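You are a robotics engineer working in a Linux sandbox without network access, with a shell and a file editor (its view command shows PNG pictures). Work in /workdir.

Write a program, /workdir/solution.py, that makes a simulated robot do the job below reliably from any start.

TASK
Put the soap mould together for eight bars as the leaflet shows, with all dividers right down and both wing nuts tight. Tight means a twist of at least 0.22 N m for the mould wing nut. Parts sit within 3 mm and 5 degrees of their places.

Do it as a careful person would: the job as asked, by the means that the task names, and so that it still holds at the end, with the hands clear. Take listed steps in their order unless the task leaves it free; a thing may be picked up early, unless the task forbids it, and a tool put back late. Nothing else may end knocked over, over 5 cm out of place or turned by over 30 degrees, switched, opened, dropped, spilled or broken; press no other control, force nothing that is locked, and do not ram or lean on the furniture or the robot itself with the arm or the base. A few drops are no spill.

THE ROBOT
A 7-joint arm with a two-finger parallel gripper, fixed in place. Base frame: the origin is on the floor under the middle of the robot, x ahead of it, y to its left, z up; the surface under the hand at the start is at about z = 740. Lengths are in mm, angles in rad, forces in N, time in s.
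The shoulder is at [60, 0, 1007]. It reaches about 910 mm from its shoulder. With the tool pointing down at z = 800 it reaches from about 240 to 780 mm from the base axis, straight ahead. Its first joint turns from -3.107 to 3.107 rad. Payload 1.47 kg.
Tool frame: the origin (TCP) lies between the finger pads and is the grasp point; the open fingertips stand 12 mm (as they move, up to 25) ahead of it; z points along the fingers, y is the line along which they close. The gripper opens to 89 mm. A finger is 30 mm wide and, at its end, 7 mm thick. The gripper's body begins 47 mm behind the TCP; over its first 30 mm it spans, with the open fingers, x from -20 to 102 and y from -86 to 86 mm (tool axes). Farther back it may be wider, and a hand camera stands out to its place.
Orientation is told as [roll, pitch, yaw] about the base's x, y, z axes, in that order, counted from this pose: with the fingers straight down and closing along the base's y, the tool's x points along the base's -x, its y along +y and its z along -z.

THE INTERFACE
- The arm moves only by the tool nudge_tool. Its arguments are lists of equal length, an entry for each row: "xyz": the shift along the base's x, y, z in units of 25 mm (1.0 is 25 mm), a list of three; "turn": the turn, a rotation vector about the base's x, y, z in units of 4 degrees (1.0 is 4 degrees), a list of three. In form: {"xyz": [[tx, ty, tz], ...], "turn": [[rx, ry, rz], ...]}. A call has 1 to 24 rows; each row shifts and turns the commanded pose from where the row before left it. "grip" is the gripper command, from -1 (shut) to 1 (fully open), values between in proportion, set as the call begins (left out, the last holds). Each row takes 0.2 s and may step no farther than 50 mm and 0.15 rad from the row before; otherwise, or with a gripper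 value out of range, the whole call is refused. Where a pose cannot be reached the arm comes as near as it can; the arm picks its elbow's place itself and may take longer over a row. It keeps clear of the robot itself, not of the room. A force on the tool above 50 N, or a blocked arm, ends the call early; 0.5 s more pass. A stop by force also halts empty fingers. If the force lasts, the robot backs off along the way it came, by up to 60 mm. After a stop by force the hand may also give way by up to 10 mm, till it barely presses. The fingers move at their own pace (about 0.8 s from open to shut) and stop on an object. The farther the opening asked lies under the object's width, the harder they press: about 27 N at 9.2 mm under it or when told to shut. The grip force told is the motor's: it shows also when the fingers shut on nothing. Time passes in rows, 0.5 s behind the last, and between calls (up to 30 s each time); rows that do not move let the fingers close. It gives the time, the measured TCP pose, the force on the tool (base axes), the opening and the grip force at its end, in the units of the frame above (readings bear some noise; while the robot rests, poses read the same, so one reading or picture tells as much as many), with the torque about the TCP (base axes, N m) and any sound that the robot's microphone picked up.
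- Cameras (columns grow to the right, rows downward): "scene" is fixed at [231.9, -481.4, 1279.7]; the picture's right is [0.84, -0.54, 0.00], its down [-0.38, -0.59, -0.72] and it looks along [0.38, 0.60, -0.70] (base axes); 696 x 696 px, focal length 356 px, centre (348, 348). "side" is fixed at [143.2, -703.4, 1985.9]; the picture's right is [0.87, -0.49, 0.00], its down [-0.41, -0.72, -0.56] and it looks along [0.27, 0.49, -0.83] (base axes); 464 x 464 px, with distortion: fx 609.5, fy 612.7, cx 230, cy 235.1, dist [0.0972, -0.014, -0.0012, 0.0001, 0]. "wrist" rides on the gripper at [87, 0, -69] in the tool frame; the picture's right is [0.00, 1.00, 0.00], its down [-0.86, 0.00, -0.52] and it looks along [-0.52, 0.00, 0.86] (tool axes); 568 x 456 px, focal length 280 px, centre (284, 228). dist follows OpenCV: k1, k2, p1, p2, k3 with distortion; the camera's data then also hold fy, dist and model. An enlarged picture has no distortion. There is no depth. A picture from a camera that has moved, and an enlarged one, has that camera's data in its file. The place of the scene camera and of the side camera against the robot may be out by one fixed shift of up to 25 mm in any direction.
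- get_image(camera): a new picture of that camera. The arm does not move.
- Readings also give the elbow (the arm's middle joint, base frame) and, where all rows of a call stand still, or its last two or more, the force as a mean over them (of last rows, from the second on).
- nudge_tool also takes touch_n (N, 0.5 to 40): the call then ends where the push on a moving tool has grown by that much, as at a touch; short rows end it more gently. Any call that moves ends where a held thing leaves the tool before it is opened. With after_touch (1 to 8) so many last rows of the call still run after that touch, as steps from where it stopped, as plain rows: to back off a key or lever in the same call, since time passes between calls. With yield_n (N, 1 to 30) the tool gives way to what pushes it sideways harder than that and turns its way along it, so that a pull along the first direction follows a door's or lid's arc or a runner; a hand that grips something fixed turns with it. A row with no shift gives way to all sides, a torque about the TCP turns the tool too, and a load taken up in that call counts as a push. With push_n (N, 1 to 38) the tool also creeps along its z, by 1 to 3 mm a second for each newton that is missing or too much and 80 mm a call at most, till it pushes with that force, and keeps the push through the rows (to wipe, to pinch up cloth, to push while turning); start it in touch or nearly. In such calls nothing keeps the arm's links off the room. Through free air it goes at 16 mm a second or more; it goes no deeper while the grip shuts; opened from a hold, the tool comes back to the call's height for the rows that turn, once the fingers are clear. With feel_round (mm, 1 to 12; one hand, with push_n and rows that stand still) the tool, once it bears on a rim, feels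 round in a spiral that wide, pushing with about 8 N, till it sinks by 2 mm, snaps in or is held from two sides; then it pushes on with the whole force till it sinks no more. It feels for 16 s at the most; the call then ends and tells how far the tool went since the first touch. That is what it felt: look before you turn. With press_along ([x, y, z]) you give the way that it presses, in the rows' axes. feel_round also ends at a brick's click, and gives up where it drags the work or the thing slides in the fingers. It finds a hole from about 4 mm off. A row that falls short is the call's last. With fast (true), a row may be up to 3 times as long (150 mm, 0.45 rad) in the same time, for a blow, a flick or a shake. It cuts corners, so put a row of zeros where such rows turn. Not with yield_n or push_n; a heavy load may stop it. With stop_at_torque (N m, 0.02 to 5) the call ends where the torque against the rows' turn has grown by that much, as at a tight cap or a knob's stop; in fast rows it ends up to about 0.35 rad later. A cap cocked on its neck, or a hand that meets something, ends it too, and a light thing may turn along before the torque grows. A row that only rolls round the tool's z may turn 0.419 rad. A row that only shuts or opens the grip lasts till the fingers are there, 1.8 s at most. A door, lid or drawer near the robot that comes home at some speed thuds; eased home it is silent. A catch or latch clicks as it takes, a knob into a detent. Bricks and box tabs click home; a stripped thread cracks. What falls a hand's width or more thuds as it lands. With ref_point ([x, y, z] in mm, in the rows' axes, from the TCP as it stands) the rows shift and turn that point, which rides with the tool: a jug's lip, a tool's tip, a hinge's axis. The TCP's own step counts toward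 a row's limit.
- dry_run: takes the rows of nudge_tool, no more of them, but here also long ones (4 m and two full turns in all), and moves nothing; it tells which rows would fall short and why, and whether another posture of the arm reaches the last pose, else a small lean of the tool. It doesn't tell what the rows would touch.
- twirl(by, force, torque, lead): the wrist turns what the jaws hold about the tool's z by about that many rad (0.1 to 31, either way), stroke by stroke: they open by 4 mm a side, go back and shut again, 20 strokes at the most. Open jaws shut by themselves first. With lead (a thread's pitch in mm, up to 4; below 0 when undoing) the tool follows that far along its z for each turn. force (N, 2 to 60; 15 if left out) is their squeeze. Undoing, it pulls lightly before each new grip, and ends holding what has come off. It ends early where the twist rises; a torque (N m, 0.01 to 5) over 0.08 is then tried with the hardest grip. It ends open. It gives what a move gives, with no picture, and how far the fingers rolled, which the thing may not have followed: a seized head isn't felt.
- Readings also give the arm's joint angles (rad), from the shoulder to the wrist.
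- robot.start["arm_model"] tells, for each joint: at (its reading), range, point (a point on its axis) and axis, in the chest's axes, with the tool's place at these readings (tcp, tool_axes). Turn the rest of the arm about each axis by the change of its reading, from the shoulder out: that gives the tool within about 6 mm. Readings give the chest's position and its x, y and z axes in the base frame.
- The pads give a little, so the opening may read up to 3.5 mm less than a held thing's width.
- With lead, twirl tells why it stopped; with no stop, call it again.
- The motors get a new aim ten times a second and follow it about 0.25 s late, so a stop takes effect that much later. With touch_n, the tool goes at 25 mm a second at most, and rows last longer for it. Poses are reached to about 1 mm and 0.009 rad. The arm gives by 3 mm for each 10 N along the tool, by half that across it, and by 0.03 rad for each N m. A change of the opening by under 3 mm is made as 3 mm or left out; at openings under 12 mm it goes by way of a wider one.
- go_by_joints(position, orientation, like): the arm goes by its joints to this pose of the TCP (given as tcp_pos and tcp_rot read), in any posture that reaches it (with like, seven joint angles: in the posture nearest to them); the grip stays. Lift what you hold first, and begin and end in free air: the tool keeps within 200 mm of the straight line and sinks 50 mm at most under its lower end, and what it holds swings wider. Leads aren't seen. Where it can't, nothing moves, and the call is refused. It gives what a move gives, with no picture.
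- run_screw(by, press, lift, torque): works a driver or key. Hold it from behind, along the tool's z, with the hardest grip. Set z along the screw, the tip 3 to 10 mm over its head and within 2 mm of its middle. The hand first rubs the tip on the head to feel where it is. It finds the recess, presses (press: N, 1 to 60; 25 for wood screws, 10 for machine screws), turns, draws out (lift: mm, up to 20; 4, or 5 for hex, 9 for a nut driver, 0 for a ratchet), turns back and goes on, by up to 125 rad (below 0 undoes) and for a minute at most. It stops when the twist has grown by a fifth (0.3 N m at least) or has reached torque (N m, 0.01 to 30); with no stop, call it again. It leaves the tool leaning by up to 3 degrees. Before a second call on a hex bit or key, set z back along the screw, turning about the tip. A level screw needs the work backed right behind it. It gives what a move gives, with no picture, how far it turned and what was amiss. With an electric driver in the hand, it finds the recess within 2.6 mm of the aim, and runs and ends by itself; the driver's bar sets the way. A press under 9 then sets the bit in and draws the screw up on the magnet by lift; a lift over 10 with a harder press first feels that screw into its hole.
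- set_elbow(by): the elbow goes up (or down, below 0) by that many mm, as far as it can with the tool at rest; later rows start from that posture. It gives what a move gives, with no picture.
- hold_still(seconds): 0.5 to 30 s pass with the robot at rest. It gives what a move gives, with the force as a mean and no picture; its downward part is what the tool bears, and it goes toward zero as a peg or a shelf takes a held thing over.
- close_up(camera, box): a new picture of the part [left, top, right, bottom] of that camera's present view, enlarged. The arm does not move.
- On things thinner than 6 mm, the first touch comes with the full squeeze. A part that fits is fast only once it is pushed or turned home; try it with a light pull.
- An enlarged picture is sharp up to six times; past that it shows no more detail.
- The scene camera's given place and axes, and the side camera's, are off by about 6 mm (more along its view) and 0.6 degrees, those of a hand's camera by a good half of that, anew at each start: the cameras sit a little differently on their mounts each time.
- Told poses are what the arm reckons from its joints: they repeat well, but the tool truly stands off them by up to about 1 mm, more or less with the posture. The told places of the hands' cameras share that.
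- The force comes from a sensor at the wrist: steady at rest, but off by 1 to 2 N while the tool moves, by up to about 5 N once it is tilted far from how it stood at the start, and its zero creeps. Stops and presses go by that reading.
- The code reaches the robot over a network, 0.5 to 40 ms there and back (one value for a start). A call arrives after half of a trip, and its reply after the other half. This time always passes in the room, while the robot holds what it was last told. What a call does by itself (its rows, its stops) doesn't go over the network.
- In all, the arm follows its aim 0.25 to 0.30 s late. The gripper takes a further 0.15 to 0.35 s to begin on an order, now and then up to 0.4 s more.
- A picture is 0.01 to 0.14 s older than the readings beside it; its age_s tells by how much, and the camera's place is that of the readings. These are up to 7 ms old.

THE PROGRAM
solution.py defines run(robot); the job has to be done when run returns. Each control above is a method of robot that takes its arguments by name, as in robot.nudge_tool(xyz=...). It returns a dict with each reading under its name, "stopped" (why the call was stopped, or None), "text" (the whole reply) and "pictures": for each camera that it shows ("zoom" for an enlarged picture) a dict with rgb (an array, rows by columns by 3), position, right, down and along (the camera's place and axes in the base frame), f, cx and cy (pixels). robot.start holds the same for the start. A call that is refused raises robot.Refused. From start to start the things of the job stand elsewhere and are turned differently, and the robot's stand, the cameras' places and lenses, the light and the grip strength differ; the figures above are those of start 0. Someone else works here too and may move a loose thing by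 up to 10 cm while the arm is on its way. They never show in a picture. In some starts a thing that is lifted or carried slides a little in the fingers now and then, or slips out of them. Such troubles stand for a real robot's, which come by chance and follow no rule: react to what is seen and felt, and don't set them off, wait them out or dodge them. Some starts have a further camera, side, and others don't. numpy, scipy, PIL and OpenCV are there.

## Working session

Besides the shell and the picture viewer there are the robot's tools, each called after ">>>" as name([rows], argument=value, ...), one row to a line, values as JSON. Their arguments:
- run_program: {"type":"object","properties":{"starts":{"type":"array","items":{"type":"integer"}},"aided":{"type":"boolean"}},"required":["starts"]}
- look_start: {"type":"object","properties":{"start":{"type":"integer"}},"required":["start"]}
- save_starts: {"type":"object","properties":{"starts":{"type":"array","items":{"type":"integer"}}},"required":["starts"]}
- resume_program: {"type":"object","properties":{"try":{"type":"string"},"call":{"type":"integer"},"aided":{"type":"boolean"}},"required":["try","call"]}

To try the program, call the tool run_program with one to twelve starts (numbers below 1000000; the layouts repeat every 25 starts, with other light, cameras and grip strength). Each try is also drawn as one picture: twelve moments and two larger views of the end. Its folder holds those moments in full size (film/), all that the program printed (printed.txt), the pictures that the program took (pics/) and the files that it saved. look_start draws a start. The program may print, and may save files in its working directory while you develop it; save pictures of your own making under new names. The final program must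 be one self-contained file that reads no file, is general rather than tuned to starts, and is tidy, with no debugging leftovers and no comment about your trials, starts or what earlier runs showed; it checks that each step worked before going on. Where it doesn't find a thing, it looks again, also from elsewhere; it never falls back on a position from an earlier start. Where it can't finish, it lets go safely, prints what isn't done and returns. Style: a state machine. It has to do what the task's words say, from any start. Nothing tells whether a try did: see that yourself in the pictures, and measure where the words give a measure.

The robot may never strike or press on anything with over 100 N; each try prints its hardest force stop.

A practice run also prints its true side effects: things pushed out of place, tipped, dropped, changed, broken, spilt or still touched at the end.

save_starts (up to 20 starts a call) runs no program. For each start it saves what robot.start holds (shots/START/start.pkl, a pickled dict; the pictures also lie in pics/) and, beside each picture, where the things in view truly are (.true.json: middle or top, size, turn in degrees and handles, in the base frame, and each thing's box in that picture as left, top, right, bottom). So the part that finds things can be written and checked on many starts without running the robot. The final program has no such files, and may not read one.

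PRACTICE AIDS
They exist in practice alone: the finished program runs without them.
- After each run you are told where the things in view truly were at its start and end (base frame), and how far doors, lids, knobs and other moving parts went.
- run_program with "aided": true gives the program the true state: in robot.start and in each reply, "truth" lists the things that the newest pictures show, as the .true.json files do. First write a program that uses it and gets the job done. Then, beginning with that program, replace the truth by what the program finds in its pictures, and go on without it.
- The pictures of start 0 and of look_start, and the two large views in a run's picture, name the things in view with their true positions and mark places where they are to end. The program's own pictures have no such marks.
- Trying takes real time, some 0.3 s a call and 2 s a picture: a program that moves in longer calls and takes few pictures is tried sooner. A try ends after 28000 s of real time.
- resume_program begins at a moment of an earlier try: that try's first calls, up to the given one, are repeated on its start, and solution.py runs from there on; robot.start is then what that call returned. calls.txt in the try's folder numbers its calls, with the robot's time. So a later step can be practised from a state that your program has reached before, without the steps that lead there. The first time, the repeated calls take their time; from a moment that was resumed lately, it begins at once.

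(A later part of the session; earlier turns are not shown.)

```bash
cd /workdir && cat src/a_geometry.py src/b_shapes.py src/e_arm.py
```

```text
"""Puts the eight-bar soap mould together, step by step as its leaflet shows.

Lengths are in mm, angles in rad, forces in N. A pose is a 4 x 4 matrix. The frame of a
board-like part has its origin in the middle of its top face, x along it and z up.
"""
import functools
import itertools
import math
from dataclasses import dataclass, replace

import cv2
import numpy as np
from scipy import ndimage, optimize
from scipy.spatial.transform import Rotation

DEG = math.pi / 180
EX, EY, EZ = np.eye(3)


# ---------------------------------------------------------------- poses

def rot(vector):
    return Rotation.from_rotvec(np.asarray(vector, float)).as_matrix()


def rot_vector(matrix):
    return Rotation.from_matrix(matrix).as_rotvec()


def pose(position=(0, 0, 0), axes=None):
    result = np.eye(4)
    result[:3, 3] = position
    if axes is not None:
        result[:3, :3] = axes
    return result


def flat_pose(x, y, z, yaw=0.0):
    return pose((x, y, z), rot(EZ * yaw))


def shift(x=0.0, y=0.0, z=0.0):
    return pose((x, y, z))


def spin(vector):
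    return pose(axes=rot(vector))


def inv(frame):
    return pose(-frame[:3, :3].T @ frame[:3, 3], frame[:3, :3].T)


def apply(frame, points):
    return np.asarray(points, float) @ frame[:3, :3].T + frame[:3, 3]


def yaw_of(frame):
    return math.atan2(frame[1, 0], frame[0, 0])


def wrap(angle, period=2 * math.pi):
    return (angle + period / 2) % period - period / 2


def norm(vector):
    return float(np.linalg.norm(vector))


def unit(vectors):
    vectors = np.asarray(vectors, float)
    return vectors / (np.linalg.norm(vectors, axis=-1, keepdims=True) + 1e-12)


def gap(one, other):
    """Distance and angle between two poses."""
    return norm(one[:3, 3] - other[:3, 3]), norm(rot_vector(one[:3, :3] @ other[:3, :3].T))


def blend(one, other, share):
    turn = rot_vector(other[:3, :3] @ one[:3, :3].T)
    return pose(one[:3, 3] + share * (other[:3, 3] - one[:3, 3]), rot(share * turn) @ one[:3, :3])


def box(x0, x1, y0, y1, z0, z1):
    return np.sort(np.array([[x0, y0, z0], [x1, y1, z1]], float), axis=0)


def grown(solids, margin):
    return solids + np.array([[-margin], [margin]])


def corners(bounds):
    return np.array(list(itertools.product(*bounds.T)))


# ---------------------------------------------------------------- shapes of the parts

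class Shape:
    """A board with box-shaped cut-outs: its solid boxes and points along its outer edges."""

    def __init__(self, name, colour, size, cuts=(), extras=(), top=0.0):
        self.name, self.colour, self.size = name, colour, np.array(size, float)
        length, width, height = size
        self.bounds = box(-length / 2, length / 2, -width / 2, width / 2, top - height, top)
        self.solids = [self.bounds]
        for cut in cuts:
            self.solids = [rest for solid in self.solids for rest in self._without(solid, cut)]
        self._sample_edges()
        self.middle = self.bounds.mean(axis=0)
        self.solids = np.array(self.solids + list(extras))
        self.hull = np.array([self.bounds] + list(extras))

    @staticmethod
    def _without(solid, cut):
        if np.any(cut[0] >= solid[1]) or np.any(cut[1] <= solid[0]):
            return [solid]
        pieces, core = [], solid.copy()
        for axis, end in itertools.product((2, 1, 0), (0, 1)):
            if core[0, axis] < cut[end, axis] < core[1, axis]:
                piece = core.copy()
                piece[1 - end, axis] = core[end, axis] = cut[end, axis]
                pieces.append(piece)
        return pieces

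    def _filled(self, point):
        return any(np.all(point > solid[0]) and np.all(point < solid[1]) for solid in self.solids)

    def _sample_edges(self):
        """Edge points with their direction, the normals of both faces and the length they stand for."""
        marks = [np.unique([solid[:, axis] for solid in self.solids]) for axis in range(3)]
        samples = []
        for along, first, second in ((0, 1, 2), (1, 2, 0), (2, 0, 1)):
            way, one, two = np.eye(3)[[along, first, second]]
            for p, q in itertools.product(marks[first], marks[second]):
                for start, stop in zip(marks[along], marks[along][1:]):
                    middle = way * (start + stop) / 2 + one * p + two * q
                    filled = [(a, b) for a in (-1, 1) for b in (-1, 1)
                              if self._filled(middle + 0.01 * (a * one + b * two))]
                    if len(filled) != 1 or stop - start < 3:
                        continue
                    span = stop - start - 2.4
                    count = max(3, int(span / 3))
                    for offset in (np.arange(count) + 0.5) / count - 0.5:
                        samples.append((middle + way * span * offset, way,
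                                        -filled[0][0] * one, -filled[0][1] * two))
        self.points, self.ways, self.face_a, self.face_b = map(np.array, zip(*samples))

    def add_hole(self, radius):
        """Adds the rim of a round hole in the middle of the top face."""
        angles = np.linspace(0, 2 * math.pi, 20, endpoint=False)
        out = np.c_[np.cos(angles), np.sin(angles), 0 * angles]
        self.points = np.r_[self.points, radius * out]
        self.ways = np.r_[self.ways, np.cross(EZ, out)]
        self.face_a = np.r_[self.face_a, np.tile(EZ, (len(out), 1))]
        self.face_b = np.r_[self.face_b, -out]
        return self


TABLE_Z = 740.0
BASE_HEIGHT = 21.0
GROOVE_Y, GROOVE_DEPTH = 67.0, 6.0
WALL_HEIGHT = 50.0
END_X = 107.8
CROSS_X = (-52.0, 0.0, 52.0)
STUD_X, STUD_HEIGHT = 122.0, 72.0
BAR_THICKNESS = 12.0

BASE = Shape("base", "dull wood", (292, 184, BASE_HEIGHT),
             [box(-134.6, 134.6, y - 7.6, y + 7.6, -GROOVE_DEPTH, 1) for y in (-GROOVE_Y, GROOVE_Y)],
             [box(x - 3, x + 3, -3, 3, 0, STUD_HEIGHT) for x in (-STUD_X, STUD_X)])
SIDE = Shape("long side", "wood", (268, 14, 56),
             [box(x - 6.6, x + 6.6, 2, 8, -57, 1) for x in (-END_X, END_X)]
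             + [box(x - 2.6, x + 2.6, 2, 8, -57, 1) for x in CROSS_X])
END = Shape("short end", "wood", (129, 12, 50), [box(-2.6, 2.6, 2, 7, -51, 1)])
LONG_DIVIDER = Shape("long divider", "white", (210, 4, 50),
                     [box(x - 2.6, x + 2.6, -3, 3, -25.5, 1) for x in CROSS_X])
CROSS_DIVIDER = Shape("cross divider", "white", (129, 4, 50), [box(-2.6, 2.6, -3, 3, -51, -24.5)])
BAR = Shape("clamp bar", "teal", (172, 24, 20),
            [box(-75, 75, -13, 13, -21, -BAR_THICKNESS)]).add_hole(3.9)
HUB_RADIUS, HUB_HEIGHT, WING_SPAN, TIP_HEIGHT = 7.8, 9.5, 34.0, 13.2
NUT = Shape("wing nut", "brass", (WING_SPAN, 2 * HUB_RADIUS, 18.6), top=18.6)
WING_OUTLINE = ((6, 2.4), (12.1, 4.1), (17, 11), (17, 15.4), (14, 18.6), (10.2, 17.6), (5.8, 9.6))
NUT_PIECES = [np.array([(HUB_RADIUS * math.cos(a), HUB_RADIUS * math.sin(a), z)
                        for a in np.arange(0, 360, 15) * DEG for z in (0, HUB_HEIGHT)])] + [
    np.array([(side * x, y, z) for x, z in WING_OUTLINE for y in (-1.4, 1.4)]) for side in (-1, 1)]
LEAFLET = Shape("leaflet", "printed white", (430, 10, 10), extras=[box(-215, 215, 0, 305, -30, 0)])
LEAFLET_SLOPE = 62 * DEG
RACK_FLOOR, PEG_HEIGHT = 6.0, 16.0
LONG_RACK = Shape("rack", "red", (180, 140, RACK_FLOOR), extras=[
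    box(x - 7.5, x + 7.5, -70, 70, 0, PEG_HEIGHT) for x in (-79, 79)])
SHORT_RACK = Shape("rack", "red", (100, 212, RACK_FLOOR), extras=[
    box(x - 7.5, x + 7.5, -106, 106, 0, PEG_HEIGHT) for x in (-40, 40)])
WIDE_SLOTS = {LONG_RACK: (77.0, 50.0, 15.0), SHORT_RACK: (38.0, 88.0, 12.8)}  # x, y and width
DIVIDERS = (LONG_DIVIDER, CROSS_DIVIDER)


def turned_over(shape, axis, angle=math.pi):
    """A turn of the shape about an axis through its middle."""
    return shift(*shape.middle) @ spin(axis * angle) @ shift(*-shape.middle)


def symmetries(shape):
    """The turns that leave a board looking the same."""
    return np.eye(4), turned_over(shape, EY if shape in (SIDE, END) else EZ)


@dataclass(eq=False)
class Body:
    """A thing and its pose: in the room, on the body that carries it, or in the tool frame while it is held."""
    shape: Shape
    pose: np.ndarray
    held: bool = False
    carrier: "Body" = None

    @property
    def frame(self):
        return self.carrier.frame @ self.pose if self.carrier else self.pose

    @property
    def middle(self):
        return apply(self.frame, self.shape.middle)


def fingertip_reach(opening):
    """How far the fingertips stand ahead of the TCP; the fingers swing on links."""
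    return math.sqrt(55 ** 2 - (opening / 2 - 9.5) ** 2) - 30.0


def finger_boxes(opening):
    """Fingers and their links in the tool frame."""
    tip, half = fingertip_reach(opening), opening / 2
    pieces = ((15.5, 7, 0, 39), (9, 13, 9, 39), (15, 19, 39, 52), (13, 35, 50, 62), (13, 51, 59, 95))
    return np.array([box(-x, x, side * half, side * (half + y), tip - z0, tip - z1)
                     for side in (-1, 1) for x, y, z0, z1 in pieces])


HAND_BOXES = np.array([box(-25, 25, -52, 52, -90, -47), box(-37, 37, -52, 52, -150, -90),
                       box(-56, -30, -16, 16, -117, -80), box(37, 80, -6, 6, -125, -90),
                       box(74, 108, -15, 15, -97, -64), box(-42, 42, -52, 52, -300, -150)])


# ---------------------------------------------------------------- the arm

DOWN = np.diag([-1.0, 1.0, -1.0])
FULL_OPENING = 88.8
CAMERA_TILT = 31.1 * DEG
LEAST_BEND, MOST_TWIST = 0.15, 2.95


def tool_axes(yaw, pitch=0.0, roll=0.0):
    """Fingers down with the camera's side towards `yaw`; a positive pitch swings the fingertips that way."""
    return rot(EZ * (yaw + math.pi)) @ DOWN @ rot(EY * pitch) @ rot(EX * roll)


class Trouble(Exception):
    """A step did not go as planned."""


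class Arm:
    """Moves the tool along rows and keeps the newest readings."""

    def __init__(self, robot):
        self.robot = robot
        self.holding = False
        self.read(robot.start)
        self.aim = self.tool.copy()
        model = robot.start["arm_model"]
        chest = np.array(robot.start["chest position"], float)
        self.zero, self.limits = np.array(model["at"]), np.array(model["range"])
        self.pivots, self.hinges = np.array(model["point"]) + chest, unit(model["axis"])
        self.zero_tool = pose(np.array(model["tcp"]) + chest,
                              Rotation.from_matrix(np.array(model["tool_axes"]).T).as_matrix())
        self.shoulder, elbow, wrist = self.pivots[[1, 3, 5]]
        self.upper_arm, self.forearm = norm(elbow - self.shoulder), norm(wrist - elbow)
        self.forearm_kink = math.acos(abs(unit(wrist - elbow) @ self.hinges[4]))
        in_tool = apply(inv(self.zero_tool), wrist)
        self.wrist_back, self.wrist_aside = -in_tool[2], norm(in_tool[:2])

    def read(self, reply):
        self.tool = pose(reply["tcp_pos"], Rotation.from_euler("xyz", reply["tcp_rot"]).as_matrix() @ DOWN)
        self.opening, self.joints = reply["opening"], np.array(reply["joint angles"])
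        self.force, self.torque = np.array(reply["force"]), np.array(reply["wrist_torque"])
        self.text, self.stopped = reply["text"], reply["stopped"]

    # -- what the arm can do

    def spare_reach(self, tool):
        """By how much the arm is short of being stretched, or of being folded up, at this pose."""
        fingers = tool[:3, 2]
        to_wrist = tool[:3, 3] - self.wrist_back * fingers - self.shoulder
        along = to_wrist @ fingers
        stretch = math.hypot(along, norm(to_wrist - along * fingers) - self.wrist_aside)
        to_camera = apply(tool, HAND_BOXES[4].mean(axis=0)) - self.shoulder
        return min(self.upper_arm + self.forearm - stretch, stretch - 140, norm(to_wrist[:2]) - 160, norm(to_camera[:2]) - 150)

    def bearing(self, point):
        return math.atan2(point[1] - self.shoulder[1], point[0] - self.shoulder[0])

    def heading(self, tool):
        """The hand's turn against the arm: 0 with the camera on the outer side; the wrist cannot pass pi."""
        upright = tool[:3, :3] @ tool_axes(self.bearing(tool[:3, 3])).T
        return math.atan2(upright[1, 0] - upright[0, 1], upright[0, 0] + upright[1, 1])

    def wrist(self, tool):
        """With the elbow up: how far the wrist is from straightening or bending back, and its last joint's turn."""
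        fingers = tool[:3, 2]
        to_wrist = tool[:3, 3] - self.wrist_back * fingers - self.shoulder
        out = unit(to_wrist * (1, 1, 0))
        to_wrist = to_wrist - self.wrist_aside * unit(out - (out @ fingers) * fingers)
        out, distance = unit(to_wrist * (1, 1, 0)), norm(to_wrist)
        cosine = (self.forearm ** 2 + distance ** 2 - self.upper_arm ** 2) / (2 * self.forearm * distance)
        slope = math.asin(to_wrist[2] / distance) - math.acos(np.clip(cosine, -1, 1)) - self.forearm_kink
        forearm, under = (math.cos(angle) * out + math.sin(angle) * EZ for angle in (slope, slope - math.pi / 2))
        heading, twist = self.heading(tool), math.atan2(forearm @ tool[:3, 1], forearm @ tool[:3, 0])
        return fingers @ under + 0.8 * abs(fingers @ np.cross(EZ, out)), heading + wrap(twist - heading)

    def forward(self, joints):
        frame, pivots, hinges = np.eye(4), [], []
        for pivot, hinge, angle in zip(self.pivots, self.hinges, joints - self.zero):
            pivots.append(apply(frame, pivot))
            hinges.append(frame[:3, :3] @ hinge)
            frame = frame @ shift(*pivot) @ spin(hinge * angle) @ shift(*-pivot)
        return frame @ self.zero_tool, np.array(pivots), np.array(hinges)

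    def easy_posture(self, tool):
        """Joint angles for the pose, with the elbow up over the line from shoulder to hand."""
        joints = np.array([self.bearing(tool[:3, 3]), 0.1, 0, 1.9, 0, 1.2, -self.heading(tool)])
        freedom = np.array([1, 1, 0.15, 1, 1, 1, 1])
        for _ in range(60):
            reached, pivots, hinges = self.forward(joints)
            error = np.r_[tool[:3, 3] - reached[:3, 3], 300 * rot_vector(tool[:3, :3] @ reached[:3, :3].T)]
            if norm(error) < 0.5:
                break
            slope = np.r_[np.cross(hinges, reached[:3, 3] - pivots).T, 300 * hinges.T] * freedom
            step = freedom * (slope.T @ np.linalg.solve(slope @ slope.T + 50 * np.eye(6), error))
            joints = np.clip(joints + step * min(1, 0.4 / np.abs(step).max()), *self.limits.T)
        return joints

    # -- moving

    @staticmethod
    def rows(start, poses):
        """The steps from pose to pose. The robot rounds each shift to 0.1 mm, so the poses are put on that grid."""
        frames = np.array([start] + poses)
        turns = rot_vector(frames[1:, :3, :3] @ np.swapaxes(frames[:-1, :3, :3], 1, 2))
        return {"xyz": (np.diff(frames[:, :3, 3].round(1), axis=0) / 25).tolist(), "turn": (turns / (4 * DEG)).tolist()}

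    def follow(self, poses, **options):
        """Sends one row for each pose. Gives False where the way was ended early."""
        for first in range(0, len(poses), 24):
            start, part = self.aim, poses[first:first + 24]
            self.read(self.robot.nudge_tool(**self.rows(start, part), **options))
            self.aim = part[-1].copy()
            distance, angle = gap(self.aim, self.tool)
            if "out of reach" in self.text and (distance > 2.5 or angle > 0.03):
                self.aim = self.tool.copy()
                raise Trouble("the arm falls short of a pose")
            if self.stopped and "on the row's line" in self.stopped:
                on_way = [blend(a, b, s) for a, b in zip([start] + part, part) for s in np.linspace(0, 1, 21)]
                self.aim = min(on_way, key=lambda frame: norm(gap(frame, self.tool) * np.array((1, 10))))
            elif self.stopped:
                self.aim = self.tool.copy()
            if self.holding and (self.opening < 1.2 or "left the tool" in (self.stopped or "")):
                self.holding = False
                raise Trouble("the part has left the fingers")
            if self.stopped:
                return False
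        return True

    def between(self, start, target, step=40.0, turn=0.12):
        distance, angle = gap(start, target)
        count = max(1, math.ceil(max(distance / step, angle / turn)))
        return [blend(start, target, (k + 1) / count) for k in range(count)]

    def line(self, *targets, step=40.0, turn=0.12, **options):
        poses = []
        for start, target in zip((self.aim,) + targets, targets):
            poses += self.between(start, target, step, turn)
        return self.follow(poses, **options)

    def polar(self, tool):
        """Bearing, distance and height of a pose, the hand's heading and its lean."""
        bearing, heading = self.bearing(tool[:3, 3]), self.heading(tool)
        lean = rot_vector(tool_axes(bearing + heading).T @ tool[:3, :3])
        return np.r_[bearing, norm(tool[:2, 3] - self.shoulder[:2]), tool[2, 3], heading, lean]

    def from_polar(self, values):
        bearing, distance, height, heading = values[:4]
        position = self.shoulder[:2] + distance * np.array([math.cos(bearing), math.sin(bearing)])
        return pose(np.r_[position, height], tool_axes(bearing + heading) @ rot(values[4:]))

    def eased(self, values):
        """The pose of these polar values, drawn in and leaning less as far as the arm's reach and its wrist ask."""
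        values = values.copy()
        for _ in range(100):
            tool = self.from_polar(values)
            bend, twist = self.wrist(tool)
            if self.spare_reach(tool) < 8:
                values[1] += math.copysign(2, 500 - values[1])
            elif (bend < LEAST_BEND or abs(twist) > MOST_TWIST) and norm(values[4:]) > 0.02:
                values[4:] *= 0.95
            else:
                break
        return tool

    def route(self, target, height, distances):
        """A way up to the height, round the shoulder within these distances, and out again to over the target."""
        first, last = self.polar(self.aim), self.polar(target)
        first[2], last[2] = max(first[2], height), max(last[2], height)
        stations = [first, last]
        if abs(first[0] - last[0]) > 0.15 or abs(first[3] - last[3]) > 0.3:
            stations[1:1] = first.copy(), last.copy()
            for station in stations[1:3]:
                station[1] = np.clip(station[1], *distances)
        way = [first]
        for start, stop in zip(stations, stations[1:]):
            count = math.ceil(np.max(np.abs(stop - start) / (0.07, 40, 40, 0.12, 0.1, 0.1, 0.1)))
            way += [start + (stop - start) * (k + 1) / count for k in range(count)]
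        return [self.eased(values) for values in way]

    def travel(self, way, target):
        if not self.line(*way, step=48, turn=0.145):
            raise Trouble("the way was blocked: " + self.stopped)
        if abs(self.joints[2]) > 0.3 and target[2, 2] < -0.8:
            self.read(self.robot.set_elbow(by=100))
            self.aim = self.tool.copy()
        if not self.line(target, step=20):
            raise Trouble("the way down was blocked: " + self.stopped)
        if 0.9 < gap(self.aim, self.tool)[0] < 5:
            self.aim[:3, 3] += 0.6 * (self.tool - self.aim)[:3, 3]
            self.line(target)

    def settle(self, target, tolerance=0.4):
        """Goes to the pose and takes out what the readings show to be left over, sideways."""
        aim = target
        for _ in range(3):
            self.line(aim)
            error = target[:3, 3] - self.tool[:3, 3]
            if norm(error[:2]) < tolerance:
                break
            aim = shift(*np.clip(0.6 * error, -0.5, 0.5)) @ aim

    def lower(self, depth, force, step=1.0):
        """Goes straight down until it touches with this force; tells whether it did."""
        return not self.line(shift(z=-depth) @ self.aim, step=step, touch_n=force)

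    def press(self):
        """Bears down on what it has just touched; gives the height at which that holds it."""
        self.line(shift(z=-2) @ self.aim, step=1)
        return self.tool[2, 3]

    def unwind(self, bearing):
        """Rises and goes by the joints into the easy posture at this bearing."""
        self.read(self.robot.nudge_tool(**self.rows(self.aim, self.between(
            self.aim, shift(z=max(0.0, 1060 - self.aim[2, 3])) @ self.aim))))
        target = self.from_polar(np.array([bearing, 420, 1080, 0, 0, 0, 0]))
        orientation = Rotation.from_matrix(target[:3, :3] @ DOWN).as_euler("xyz")
        self.aim = self.tool.copy()
        self.read(self.robot.go_by_joints(position=target[:3, 3].tolist(), orientation=orientation.tolist(),
                                          like=self.easy_posture(target).tolist()))
        self.aim = self.tool.copy() if self.stopped else target

    def grip(self, opening):
        self.follow([self.aim], grip=float(np.clip(2 * opening / FULL_OPENING - 1, -1, 1)))

    def rest(self, seconds=0.5):
        self.read(self.robot.hold_still(seconds=seconds))

    def look(self, window=None):
        """A picture of the wrist camera, or an enlarged one of a window of it."""
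        if window is None:
            picture = self.robot.get_image(camera="wrist")["pictures"]["wrist"]
        else:
            picture = self.robot.close_up(camera="wrist", box=[int(edge) for edge in window])["pictures"]["zoom"]
        return View(picture, self.tool.copy(), self.opening)
```

```bash
cd /workdir && cat src/d_find.py src/d_nut.py; cat dev/util.py
```

```text
# ---------------------------------------------------------------- finding things on the table

HALF_TURN = spin(EZ * math.pi)


def outline_mask(eye, view, frame, solids, grow=0):
    """The pixels that the boxes cover."""
    mask = np.zeros((view.height, view.width), np.uint8)
    to_camera = inv(eye.camera(view)) @ frame
    for solid in grown(solids, grow):
        points = apply(to_camera, corners(solid))
        if points[:, 2].max() > 10:
            points[:, 2] = np.maximum(points[:, 2], 10)
            cv2.fillConvexPoly(mask, cv2.convexHull(np.int32(np.round(view.pixels(points)))), 1)
    return mask > 0


def skin(solids, spacing=16.0):
    """Points over the faces of the boxes."""
    points = []
    for low, high in solids:
        grid = np.array(list(itertools.product(*(np.linspace(a, b, math.ceil((b - a) / spacing) + 1)
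                                                 for a, b in zip(low, high)))))
        points.append(grid[np.any((grid == low) | (grid == high), axis=1)])
    return np.concatenate(points)


def table_grid(area):
    """A table of points, 3 mm apart, over an area of the table."""
    (x0, y0), (x1, y1) = area
    return np.float32(np.moveaxis(np.mgrid[x0:x1:3, y0:y1:3, TABLE_Z:TABLE_Z + 1], 0, -1)[:, :, 0])


class Relief:
    """The height of the known things over a grid on the table."""
    CELL, ORIGIN, CELLS = 3.0, np.array([0.0, -900.0]), (400, 600)

    def __init__(self, bodies, grow=0.0):
        self.heights = np.full(self.CELLS, TABLE_Z)
        for body in bodies:
            for solid in grown(body.shape.hull, grow):
                low, high = np.sort(self.cell_of(apply(body.frame, corners(solid))), axis=0)[[0, -1]]
                window = tuple(slice(first, last + 1) for first, last in zip(low, high))
                places = self.ORIGIN + self.CELL * np.moveaxis(np.mgrid[window], 0, -1)
                tops = 2000 - first_hit(np.dstack([places, np.full(places.shape[:2], 2000)]), -EZ, body.frame, solid[None])
                self.heights[window] = np.maximum(self.heights[window], tops)

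    def cell_of(self, points):
        return np.clip(np.int32((points[..., :2] - self.ORIGIN) / self.CELL + 0.5), 0, np.subtract(self.CELLS, 1))

    def under(self, points):
        cells = self.cell_of(points)
        return self.heights[cells[..., 0], cells[..., 1]]


@dataclass
class Attitude:
    """A way to rest: the turn that brings a face up, that face's heights, and the span of its roll, pitch and yaw."""
    face: np.ndarray
    heights: tuple
    spans: tuple = (0.0, 0.0, math.pi)


class Search:
    """Looks in several views for a part's upper face: a rectangle of its colour, brighter than what is round it."""

    def __init__(self, eye, views, known):
        self.eye, self.views, self.known = eye, views, []
        self.random = np.random.default_rng(len(known))
        self.depths = [np.where(outline_mask(eye, view, view.tool, np.r_[finger_boxes(view.opening), HAND_BOXES[:1]], 3),
                                0, 3000).astype(np.float32) for view in views]
        self.covers = [np.full(depth.shape, "", "U5") for depth in self.depths]
        self.add(*known)

    def add(self, *bodies):
        """Takes bodies as known: they hide what is behind them and account for their own colour."""
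        self.known += bodies
        self.relief = Relief([body for body in self.known if not body.held], -1.0)
        for body, (view, depth, cover) in itertools.product(bodies, zip(self.views, self.depths, self.covers)):
            frame = view.frame_of(body)
            rows, columns = np.nonzero(outline_mask(self.eye, view, frame, body.shape.hull, 3))
            start, rays = self.eye.camera(view)[:3, 3], self.eye.rays(view, np.c_[columns, rows])
            depth[rows, columns] = np.minimum(depth[rows, columns], first_hit(start, rays, frame, body.shape.hull))
            cover[rows, columns] = body.shape.colour.split()[-1]

    def layers(self, colour):
        """For each view: the key channel, the colour's likeness, its part that is not accounted for, and depth."""
        for view, depth, cover in zip(self.views, self.depths, self.covers):
            like = view.likeness(colour)
            key = view.key(colour) / view.grey().mean() if colour in KEY_CHANNEL else like
            yield np.float32(np.dstack([key, like, like * (cover != colour.split()[-1]), depth]))

    def readings(self, layers, points):
        """What each view's layers hold at a table of points, and which of these the view shows."""
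        for view, layer in zip(self.views, layers):
            to_camera = np.float32(inv(self.eye.camera(view)))
            in_camera = (points.reshape(-1, 3) @ to_camera[:3, :3].T + to_camera[:3, 3]).reshape(points.shape)
            values = cv2.remap(layer, np.float32(view.pixels(in_camera)), None, cv2.INTER_LINEAR)
            yield values, in_camera[..., 2] < values[..., 3] + 4

    def presence(self, layers, points, own_colour=0.0):
        """How surely the views show the colour at the points, counting less where known things have it."""
        total, count = 0.0, 0.5
        for values, shown in self.readings(layers, points):
            total, count = total + shown * (values[..., 2] + own_colour * (values[..., 1] - values[..., 2])), count + shown
        return total / count

    def scores(self, layers, size, centres, axes, blur):
        """How well rectangles with these centres and axes fit; `blur` is how far their edges may be off."""
        spread = np.linspace(-0.44, 0.44, 6)
        rim = np.array([(x, side / 2, 0) for side in (-1, 1) for x in spread]
                       + [(side / 2, y, 0) for side in (-1, 1) for y in (-0.25, 0.25)])
        out = np.trunc(2 * rim)
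        local = np.r_[rim * size - out * np.minimum(blur, size / 2), rim * size + out * (blur + 0.7)]
        points = np.float32(centres[:, None] + local @ np.swapaxes(axes, 1, 2))
        total, count = 0.0, 0.5
        for values, shown in self.readings(layers, points):
            (inside, outside), shown = np.split(values, 2, axis=1), np.logical_and(*np.split(shown, 2, axis=1))
            step = np.clip(5 * (inside[..., 0] - outside[..., 0]), -0.5, 1)
            total = total + shown * (inside[..., 1] * (0.6 * step + 0.3) + 0.4 * inside[..., 2] - 0.3)
            count = count + shown
        spine = points[:, :len(rim)] - 0.8 * size[2] * axes[:, None, :, 2]
        sunk = np.mean(np.clip((self.relief.under(spine) - spine[..., 2] - 3) / 6, 0, 1), axis=1)
        return (total / count) @ np.r_[np.full(12, 0.7 / 12), np.full(4, 0.3 / 4)] - 0.5 * sunk

    def rectangles(self, shape, attitude, area):
        """The likeliest poses of the shape in this attitude, with their scores."""
        layers, random = list(self.layers(shape.colour)), self.random
        size = np.abs(attitude.face @ shape.size)
        spans = np.array(attitude.spans)
        places = np.float32(random.uniform(np.r_[area[0], attitude.heights[0]], np.r_[area[1], attitude.heights[1]],
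                                           (600, 600, 3)))
        odds = (self.presence(layers, places, 0.5) ** 4).ravel() + 1e-9
        centres = places.reshape(-1, 3)[random.choice(odds.size, 20000, p=odds / odds.sum(dtype=float))]
        angles = random.uniform(-spans, spans, centres.shape) * random.random((len(centres), 1)) ** (1, 1, 0)
        for blur, count in ((5, 400), (5, 300), (4, 300), (4, 200), (3, 200), (3, 100), (2, 100), (2, 100), (1.5, 40)):
            axes = Rotation.from_euler("xyz", angles).as_matrix()
            scores = self.scores(layers, size, centres, axes, blur)
            order = np.argsort(-scores)
            niches = np.round(np.c_[centres / (4 * blur), wrap(angles[:, 2], math.pi) / 0.15])[order]
            best = order[np.sort(np.unique(niches, axis=0, return_index=True)[1])[:count]]
            results = [(scores[k], pose(centres[k], axes[k])) for k in best]
            parents = np.repeat(best, 4000 // len(best))
            stride = blur * random.random((len(parents), 1)) * (np.diff(parents, prepend=-1) == 0)[:, None]
            moves = random.normal(size=(len(parents), 3)) * stride * (4, 1, 2)
            centres = centres[parents] + np.einsum("nij,nj->ni", axes[parents], moves)
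            centres[:, 2] = np.clip(centres[:, 2], *attitude.heights)
            angles = angles[parents] + random.normal(size=(len(parents), 3)) * stride * (5, 4, 2) / size[[1, 0, 0]]
            angles[:, :2] = np.clip(angles[:, :2], -spans[:2], spans[:2])
        to_shape = shift(z=-size[2] / 2) @ pose(axes=attitude.face) @ shift(*-shape.middle)
        return [(score, frame @ to_shape) for score, frame in results]

    def leaflet(self, area):
        """The pose of the leaflet, from the straight edge along which it stands on the table; None if none is seen."""
        places = table_grid(area)
        white = np.uint8(self.presence(self.layers(LEAFLET.colour), places) > 0.45)
        patches = cv2.findContours(white, cv2.RETR_EXTERNAL, cv2.CHAIN_APPROX_SIMPLE)[0]
        if max(map(cv2.contourArea, patches), default=0) < 1000:
            return None
        paper = cv2.fillConvexPoly(0 * white, cv2.convexHull(max(patches, key=cv2.contourArea)), 1) > 0
        fronts = {}
        for yaw in np.arange(-40, 41, 2) * DEG:
            depths = places[paper] @ rot(EZ * yaw)[:, 0]
            fronts[yaw] = places[paper][depths < depths.min() + 14]
        yaw = max(fronts, key=lambda angle: len(fronts[angle]))
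        return flat_pose(*fronts[yaw].mean(axis=0), yaw - math.pi / 2) @ shift(y=-8) @ spin(EX * LEAFLET_SLOPE)

    def brass_spots(self, area):
        """Places where the views agree on brass that lies on top of the known things, the surest first."""
        places = table_grid(area)
        places[..., 2] = self.relief.under(places) + NUT.middle[2]
        amount = cv2.GaussianBlur(np.float32(self.presence(self.layers("brass"), places)), (0, 0), 2.5)
        peaks = (amount == ndimage.maximum_filter(amount, 15)) & (amount > 0.05)
        return sorted(zip(amount[peaks], places[peaks]), key=lambda spot: -spot[0])
# ---------------------------------------------------------------- the wing nuts in pictures

LYING = spin(EX * 93 * DEG)
NUT_ATTITUDES = (np.eye(4), LYING, LYING @ spin(EZ * 19 * DEG), LYING @ spin(-EZ * 19 * DEG), spin(EX * 125 * DEG))


def brass(view, grey, wooden):
    """From 0 to 1, how surely each pixel is brass; `grey` is the table's colour, and `wooden` marks where wood is."""
    red, green, blue = np.moveaxis(cv2.GaussianBlur(view.rgb, (0, 0), 1.0) * (grey.mean() / grey), -1, 0)
    yellow = (green - blue - 0.5 * np.maximum(red - green, 0)) / (red + green + blue + 30)
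    return ramp(yellow - 0.027 * wooden, 0.033, 0.063)


def set_down(frame, level):
    """The nut's pose, raised or lowered until it rests on the level."""
    return shift(z=level - apply(frame, np.concatenate(NUT_PIECES))[:, 2].min()) @ frame


class NutOutline:
    """Compares the outline of a nut at some pose with the brass in a few enlarged views."""
    SHRINK = 6

    def __init__(self, eye, views, grey, others):
        self.eye, self.views, self.targets, self.valid = eye, views, [], []
        for view in views:
            covered = outline_mask(eye, view, view.tool, finger_boxes(view.opening + 0.6))
            wooden = np.any([outline_mask(eye, view, body.frame, body.shape.bounds[None], 2)
                             for body in others if "wood" in body.shape.colour], axis=0)
            metal = brass(view, grey, wooden)
            glare = (metal < 0.9) & (view.rgb[..., 1] > 215)
            self.valid.append(np.float32(~covered & ~glare))
            self.targets.append(self.coarse(metal * self.valid[-1]))

    def coarse(self, image):
        small = cv2.resize(image, None, fx=1 / self.SHRINK, fy=1 / self.SHRINK, interpolation=cv2.INTER_AREA)
        return cv2.GaussianBlur(small, (0, 0), 1.0)

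    def drawn(self, nut):
        for view, valid in zip(self.views, self.valid):
            image = np.zeros(valid.shape, np.uint8)
            for piece in NUT_PIECES:
                pixels = self.eye.project(view, apply(view.frame_of(nut), piece)).clip(-4000, 4000)
                cv2.fillConvexPoly(image, cv2.convexHull(np.int32(np.round(16 * pixels))), 255, cv2.LINE_AA, 4)
            yield self.coarse(image * valid / 255)

    def agreement(self, nut):
        """The share that the drawn outline and the brass next to it have in common."""
        common = either = 1e-6
        for image, target in zip(self.drawn(nut), self.targets):
            target = target * cv2.dilate(np.uint8(image > 0.3), np.ones((13, 13), np.uint8))
            common, either = common + np.minimum(image, target).sum(), either + np.maximum(image, target).sum()
        return common / either * (either > 30)

    def fit(self, nut, freedom, level=None):
        """Moves the nut onto the brass, within `freedom`; with `level` it stays at rest on that height."""
        start = nut.pose @ shift(*NUT.middle)

        def errors(change):
            nut.pose = nudged(start, change * freedom) @ shift(*-NUT.middle)
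            if level is not None:
                nut.pose = set_down(nut.pose, level)
            return np.concatenate([0.5 * change] + [(image - target).ravel()
                                                    for image, target in zip(self.drawn(nut), self.targets)])

        def slopes(change):
            steps = np.diag(np.minimum(slack(0.25, 0.25, 0.25, 1.5, 1.5, 1.5) / freedom, 1))
            return np.array([(errors(change + step) - errors(change - step)) / (2 * step.sum()) for step in steps]).T

        errors(optimize.least_squares(errors, np.zeros(6), slopes, xtol=0.01, ftol=0.002, max_nfev=14).x)
        return self.agreement(nut)

    def search(self, nut, level):
        """Tries the nut in each way that it can rest, at the brass nearest to its last known place."""
        labels, count = ndimage.label(self.targets[0] > 0.5)
        blobs = [np.argwhere(labels == k + 1) for k in range(count)]
        places = [self.eye.on_level(self.views[0], (blob.mean(axis=0)[::-1] + 0.5) * self.SHRINK, level + 8)
                  for blob in blobs if len(blob) > 25]
        if not places:
            return 0.0
        place = min(places, key=lambda point: norm(point - apply(nut.pose, NUT.middle)))
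        trials = [max((Body(NUT, set_down(flat_pose(*place, yaw) @ attitude @ shift(*-NUT.middle), level))
                       for yaw in np.arange(0, 360, 15) * DEG), key=self.agreement) for attitude in NUT_ATTITUDES]
        shares = [self.fit(trial, slack(4, 4, 4, 5, 8, 8), level) for trial in trials]
        nut.pose = trials[int(np.argmax(shares))].pose
        return max(shares)


import glob, pickle, sys, time
exec(''.join(open(f).read() for f in sorted(glob.glob('/workdir/src/[a-y]_*.py'))))
np.set_printoptions(precision=2, suppress=True, linewidth=200)
def old_views(run):
    P=pickle.load(open(run+'/pics.pkl','rb'))
    out=[]
    for p in P:
        v=View(p,pose(p['p'],p['R']),p['opening'] or 88.8); v.tag=p['tag']; v.pic={k:x for k,x in p.items() if k!='rgb'}; out.append(v)
    return out
def draw(eye,view,bodies,k=2,others=()):
    im=cv2.resize(np.clip(view.rgb,0,255).astype(np.uint8),None,fx=k,fy=k,interpolation=cv2.INTER_CUBIC)
    for b in bodies:
        pts,_,_=eye.edges_in_sight(view,eye.camera(view),b,list(bodies)+list(others))
        for u in eye.project(view,pts):
            cv2.circle(im,tuple(np.round(((u+.5)*k-.5)*8).astype(int)),8,(255,0,0),-1,cv2.LINE_AA,3)
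    return im
def desc(T):
    r=Rotation.from_matrix(T[:3,:3]).as_euler('xyz')/DEG
    return '[%.2f %.2f %.2f | %.2f %.2f %.2f]'%(*T[:3,3],*r)
sys.path.insert(0,'/workdir')
from pk import mont
import os; os.chdir("/workdir")
def load_survey(run):
    V,mount,truth=pickle.load(open(run+'/survey.pkl','rb'))
    eye=Eye.__new__(Eye); eye.mount=mount
    T={}
    for t in truth+[t for v in V for t in (v[3] or [])]: T[(t['name'],tuple(t['centre']))]=t
    return eye,[View(*v[:3]) for v in V],list(T.values())
def truth_calibrate(eye,V,T):
    t=[t for t in T if t['name']=='soap mould base'][0]
    b=Body(BASE,flat_pose(*t['centre'][:2],761,t['yaw']*DEG))
    eye.fit(V,{b:slack(.1,.1,.1,.05,.05,1)},reaches=(9,7,5,3,2,1.5),mount_slack=slack(4,4,4,.4,.4,.4))
    return b
ALL={s.name:s for s in (BASE,SIDE,END,LONG_DIVIDER,CROSS_DIVIDER,BAR,NUT)}
def load_views(run):
    out=[]
    for d in pickle.load(open(run+'/views.pkl','rb')):
        v=View.__new__(View); v.__dict__.update(d); v._keys={}
        v.rgb=np.float32(cv2.imdecode(d['png'],1) if 'png' in d else d['rgb']); out.append(v)
    return out
def show(v,k=1,marks=True):
    im=cv2.resize(np.clip(v.rgb,0,255).astype(np.uint8),None,fx=k,fy=k,interpolation=cv2.INTER_CUBIC)
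    if marks and hasattr(v,'bodies'):
        eye=Eye.__new__(Eye); eye.mount=v.mount; B=[Body(ALL[n],p) for n,p in v.bodies]
        for b in B:
            if b.shape is NUT:
                for p in NUT_PIECES: cv2.polylines(im,[cv2.convexHull(np.int32(k*eye.project(v,apply(b.pose,p))))],True,(255,0,0))
                continue
            pts,_,_=eye.edges_in_sight(v,eye.camera(v),b,B)
            for u in eye.project(v,pts): cv2.circle(im,tuple(np.round(((u+.5)*k-.5)*8).astype(int)),7,(255,0,0),-1,cv2.LINE_AA,3)
    return im
```

```bash
cd /workdir && ls runs | tail -14; ls runs/028_start1 | head -40; W=170 ./lg runs/028_start1 | tail -60 | grep -v '^ #' | tail -40; cat dev/x15.py
```

```text
025_start0
026_start0
027_start0
028_start0
028_start1
028_start11
028_start27
028_start29
028_start3
028_start30
028_start34
028_start7
028_start8
029_start1
calls.txt
ck_111_choose.pkl
ck_111_search.pkl
ck_124_choose.pkl
ck_124_search.pkl
ck_137_choose.pkl
ck_137_search.pkl
ck_150_choose.pkl
ck_150_search.pkl
ck_163_choose.pkl
ck_163_search.pkl
ck_176_choose.pkl
ck_176_search.pkl
ck_189_choose.pkl
ck_189_search.pkl
ck_202_choose.pkl
ck_202_search.pkl
ck_216_choose.pkl
ck_216_search.pkl
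ck_232_choose.pkl
ck_232_search.pkl
ck_245_choose.pkl
ck_245_search.pkl
ck_258_choose.pkl
ck_258_search.pkl
ck_271_choose.pkl
ck_271_search.pkl
ck_284_choose.pkl
ck_284_search.pkl
ck_297_choose.pkl
ck_297_search.pkl
ck_310_choose.pkl
ck_310_search.pkl
ck_325_choose.pkl
ck_325_search.pkl
ck_340_choose.pkl
ck_340_search.pkl
ck_355_choose.pkl
ck_355_search.pkl
ck_36_choose.pkl
 fit v[94, 95, 96, 97] SE 200/200 e36 d[0.11 0.61 -0.09 -0.01 0.03 -0.1]
 fit v[94, 95, 96, 97] LD 407/420 e66 d[0.25 0.13 0.06 -0.01 -0.2 0.]
 fit v[94, 95, 96, 97] CD 176/176 e12 d[0.19 0.4 -0.07 0 -0.01 0.06]
 fit v[94, 95, 96, 97] CD 0/0 e0 d[0. 0 0. 0 0. 0.]
 fit v[94, 95, 96, 97] CD 0/0 e0 d[0. 0 0. 0 0. 0.]
 rect LS 0.84 [535.46 85.95 745.49 | 93.14 2.33 25.69]
 best v[94, 95, 96, 97] LS 760/760 e136 [509.74 135.57 746.42 | -90.56 0.02 25.49] d[-1.71 -2.19 -55.84 176.29 3.55 0.22]
 best v[94, 95, 96, 97] LS 614/769 e0 [522.74 79.71 746.67 | -89.32 -0.05 -154.50] d[0.08 0.53 0.71 1.15 -3.73 -178.71]
 best v[94, 95, 96, 97] LS 598/747 e0 [523.73 142.18 745.74 | -91.02 0.05 25.50] d[-0.25 1.47 0.12 -0.72 7.16 177.99]
 rect LS 0.41 [520.06 111.18 835.09 | 34.36 26.98 31.01]
 best v[94, 95, 96, 97] LS 120/1089 e11 [519.09 111.55 835.36 | -35.17 -26.82 -148.04] d[-0.69 0.65 -0.5 -0.54 0.58 -179.22]
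 best v[94, 95, 96, 97] LS 78/1020 e18 [523.47 106.11 837.85 | -33.76 26.22 27.40] d[-0.75 -1.17 0.93 1.03 0.6 -0.62]
 best v[94, 95, 96, 97] LS 101/789 e11 [495.74 106.95 779.19 | -160.21 23.36 34.81] d[-0.22 0.01 -56.01 179.99 1.9 -0.01]
== choose #370
!! Setback: a long side cannot be taken as it seems to lie
== search #370
 fit v[98, 99, 100, 101] B 1388/1395 e338 d[0.18 0.02 0.05 -0.02 -0.04 -0.]
 fit v[98, 99, 100, 101] B 1392/1413 e338 d[0.04 0 0.04 -0.01 0.02 -0.01]; LS 523/525 e101 d[0.08 0.03 0 -0.02 0.01 0.05]
 fit v[98, 99, 100, 101] CB 240/241 e33 d[-0.46 -0.54 -0.02 0.17 -0.03 0.08]
 fit v[98, 99, 100, 101] CB 395/501 e50 d[-0.63 0.14 0.14 -0.02 0.33 -0.04]
 fit v[98, 99, 100, 101] SE 0/0 e0 d[0. 0 0. 0 0. 0.]
 fit v[98, 99, 100, 101] SE 200/200 e36 d[0.33 0.56 -0.04 0.02 0.05 -0.03]
 fit v[98, 99, 100, 101] LD 405/416 e66 d[0.62 0.03 0.2 -0.02 -0.19 -0.06]
 fit v[98, 99, 100, 101] CD 176/176 e12 d[0.33 0.4 -0.03 0 -0.03 0.07]
 fit v[98, 99, 100, 101] CD 0/0 e0 d[0. 0 0. 0 0. 0.]
 fit v[98, 99, 100, 101] CD 0/0 e0 d[0. 0 0. 0 0. 0.]
 rect LS 0.85 [507.48 135.91 747.52 | 89.70 1.53 -154.87]
 best v[98, 99, 100, 101] LS 762/762 e136 [533.64 84.87 747.15 | -89.35 -0.00 -154.50] d[-2. -0.13 -57.32 -179.05 -2.39 0.58]
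 best v[98, 99, 100, 101] LS 616/772 e0 [520.90 78.79 747.29 | -89.34 -0.01 -154.50] d[0 1.07 0.5 -0.85 5.33 179.55]
 best v[98, 99, 100, 101] LS 607/752 e0 [519.69 140.23 746.59 | -90.86 0.00 25.51] d[0.13 0.61 -0.91 -0.43 2.06 179.]
 rect LS 0.41 [521.16 110.22 830.00 | -23.59 -25.29 -149.96]
 best v[98, 99, 100, 101] LS 78/760 e13 [490.46 120.13 785.91 | -156.97 24.57 31.07] d[0.7 -2.31 -54.58 1.79 -179.7 -1.55]
 best v[98, 99, 100, 101] LS 124/814 e27 [506.79 86.90 855.42 | -24.57 -37.85 8.69] d[-1.22 -0.81 -0.25 -1.37 3.51 179.91]
 best v[98, 99, 100, 101] LS 295/505 e69 [622.80 -57.15 813.24 | -33.02 0.99 29.51] d[1.09 0.45 -9.58 1.28 -3.44 -0.11]
== choose #383
!! Setback: a long side cannot be taken as it seems to lie
== give_up #383
!! Not done: a long side, a short end, a short end, the long divider, a cross divider, a cross divider, a cross divider, a clamp bar, a clamp bar, a wing nut, a wing nut
a long side [0.58 0.02 -0.45 | -0.55 0.04 0.08]
cpu 184.20809817399999
import glob
RESUME=sorted(glob.glob('/workdir/runs/028_start1/ck_*_choose.pkl'),key=lambda f:int(f.split('_')[-2]))[1]
def choose(self):
    arm=self.arm
    part=min([p for p in self.loose if p.shape is SIDE],key=lambda p:p.middle[2]); log(desc(part.pose))
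    def where():
        self.plan=Plan(part,None,None); self.inspect(); log('AT',part.middle,desc(part.pose))
    for push,opening in ((4,0),(10,0),(20,0)):
        arm.grip(opening)
        way=unit((part.middle-self.base.middle)*(1,1,0))*25
        top=apply(part.pose,corners(part.shape.bounds))[:,2].max()
        T=pose(np.r_[part.middle[:2],top+fingertip_reach(opening)],tool_axes(wrap(yaw_of(part.pose),math.pi)))
        self.go(shift(z=15)@T); arm.lower(20,3,step=1.5)
        arm.line(shift(z=-push*.3)@arm.aim,step=1)
        for i in range(2): arm.line(shift(*way/2)@arm.aim,step=2)
        arm.line(shift(z=40)@arm.aim,step=5); part.pose=shift(*way/2)@part.pose
        self.eye.best_fit([self.view_from(self.overhead(part.middle,950))],part,[shift(*way*k)@part.pose for k in (-.5,-.25,0,.25,.5)],AT_REST,self.things,(4,2,1))
        log('AT',push,part.middle)
Job.choose=choose
```

```bash
cd /workdir && ./sv 2 1 028_start1:end 028_start0:end; ls runs/028_start0 | grep ck_ | tail -30 | tr '\n' ' '; W=170 ./lg runs/028_start0 | grep -v '^ #' | tail -24
```

```text
ck_818_choose.pkl ck_818_study_nut.pkl ck_823_search.pkl ck_839_choose.pkl ck_839_study_nut.pkl ck_844_search.pkl ck_858_choose.pkl ck_858_study_nut.pkl ck_862_search.pkl ck_876_choose.pkl ck_876_study_nut.pkl ck_881_search.pkl ck_897_choose.pkl ck_897_study_nut.pkl ck_902_search.pkl ck_919_choose.pkl ck_919_study_nut.pkl ck_924_search.pkl ck_938_choose.pkl ck_938_study_nut.pkl ck_942_search.pkl ck_955_choose.pkl ck_955_study_nut.pkl ck_959_search.pkl ck_973_choose.pkl ck_973_study_nut.pkl ck_978_search.pkl ck_991_choose.pkl ck_991_study_nut.pkl ck_995_search.pkl == study_nut #991
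 nut search [168] 0.91 [549.03 -278.80 753.96 | 91.27 -20.54 -13.71] 
!! Setback: a wing nut cannot be taken as it seems to lie
== search #995
 fit v[169, 170, 171, 172] B 202/206 e56 d[-0.2 0.1 -0.21 0.02 0.01 -0.07]
 fit v[169, 170, 171, 172] B 202/205 e56 d[0.03 0.14 0.02 0.02 0.01 -0.01]; LS 0/0 e0 d[0. 0 0. 0 0. 0.]; LS 102/129 e8 d[0.2 0.04 -0.01 0 0. 0.03]; SE 35/62 e3 d[-0.01 0
== choose #1008
== study_nut #1008
 nut search [173] 0.91 [548.92 -278.92 753.95 | 91.25 -20.70 -14.05] 
!! Setback: a wing nut cannot be taken as it seems to lie
== give_up #1012
!! Not done: a wing nut
a long side [0.17 -0.27 0.14 | 0.34 -0.01 -0.07]
a long side [-0.82 0.02 0.12 | -0.14 0.03 0.02]
a short end [-1.45 0.54 -0.17 | -0.09 0.01 0.25]
a short end [0.12 -0.33 -0.08 | -0.06 -0.00 -0.05]
the long divider [-0.38 -0.43 0.07 | -0.04 -0.02 0.31]
a cross divider [-1.42 0.01 -0.00 | 0.01 0.01 -0.00]
a cross divider [-1.04 -0.39 -0.06 | -0.01 0.01 0.09]
a cross divider [-0.76 0.60 0.10 | -0.02 0.00 0.17]
a clamp bar [-0.00 0.62 -0.16 | 0.40 0.00 0.53]
a clamp bar [-0.16 -0.25 0.03 | -0.01 -0.00 -0.09]
a wing nut [0.00 0.00 -0.00 | 0.12 -0.07 -122.32]
cpu 270.07746764399997
```

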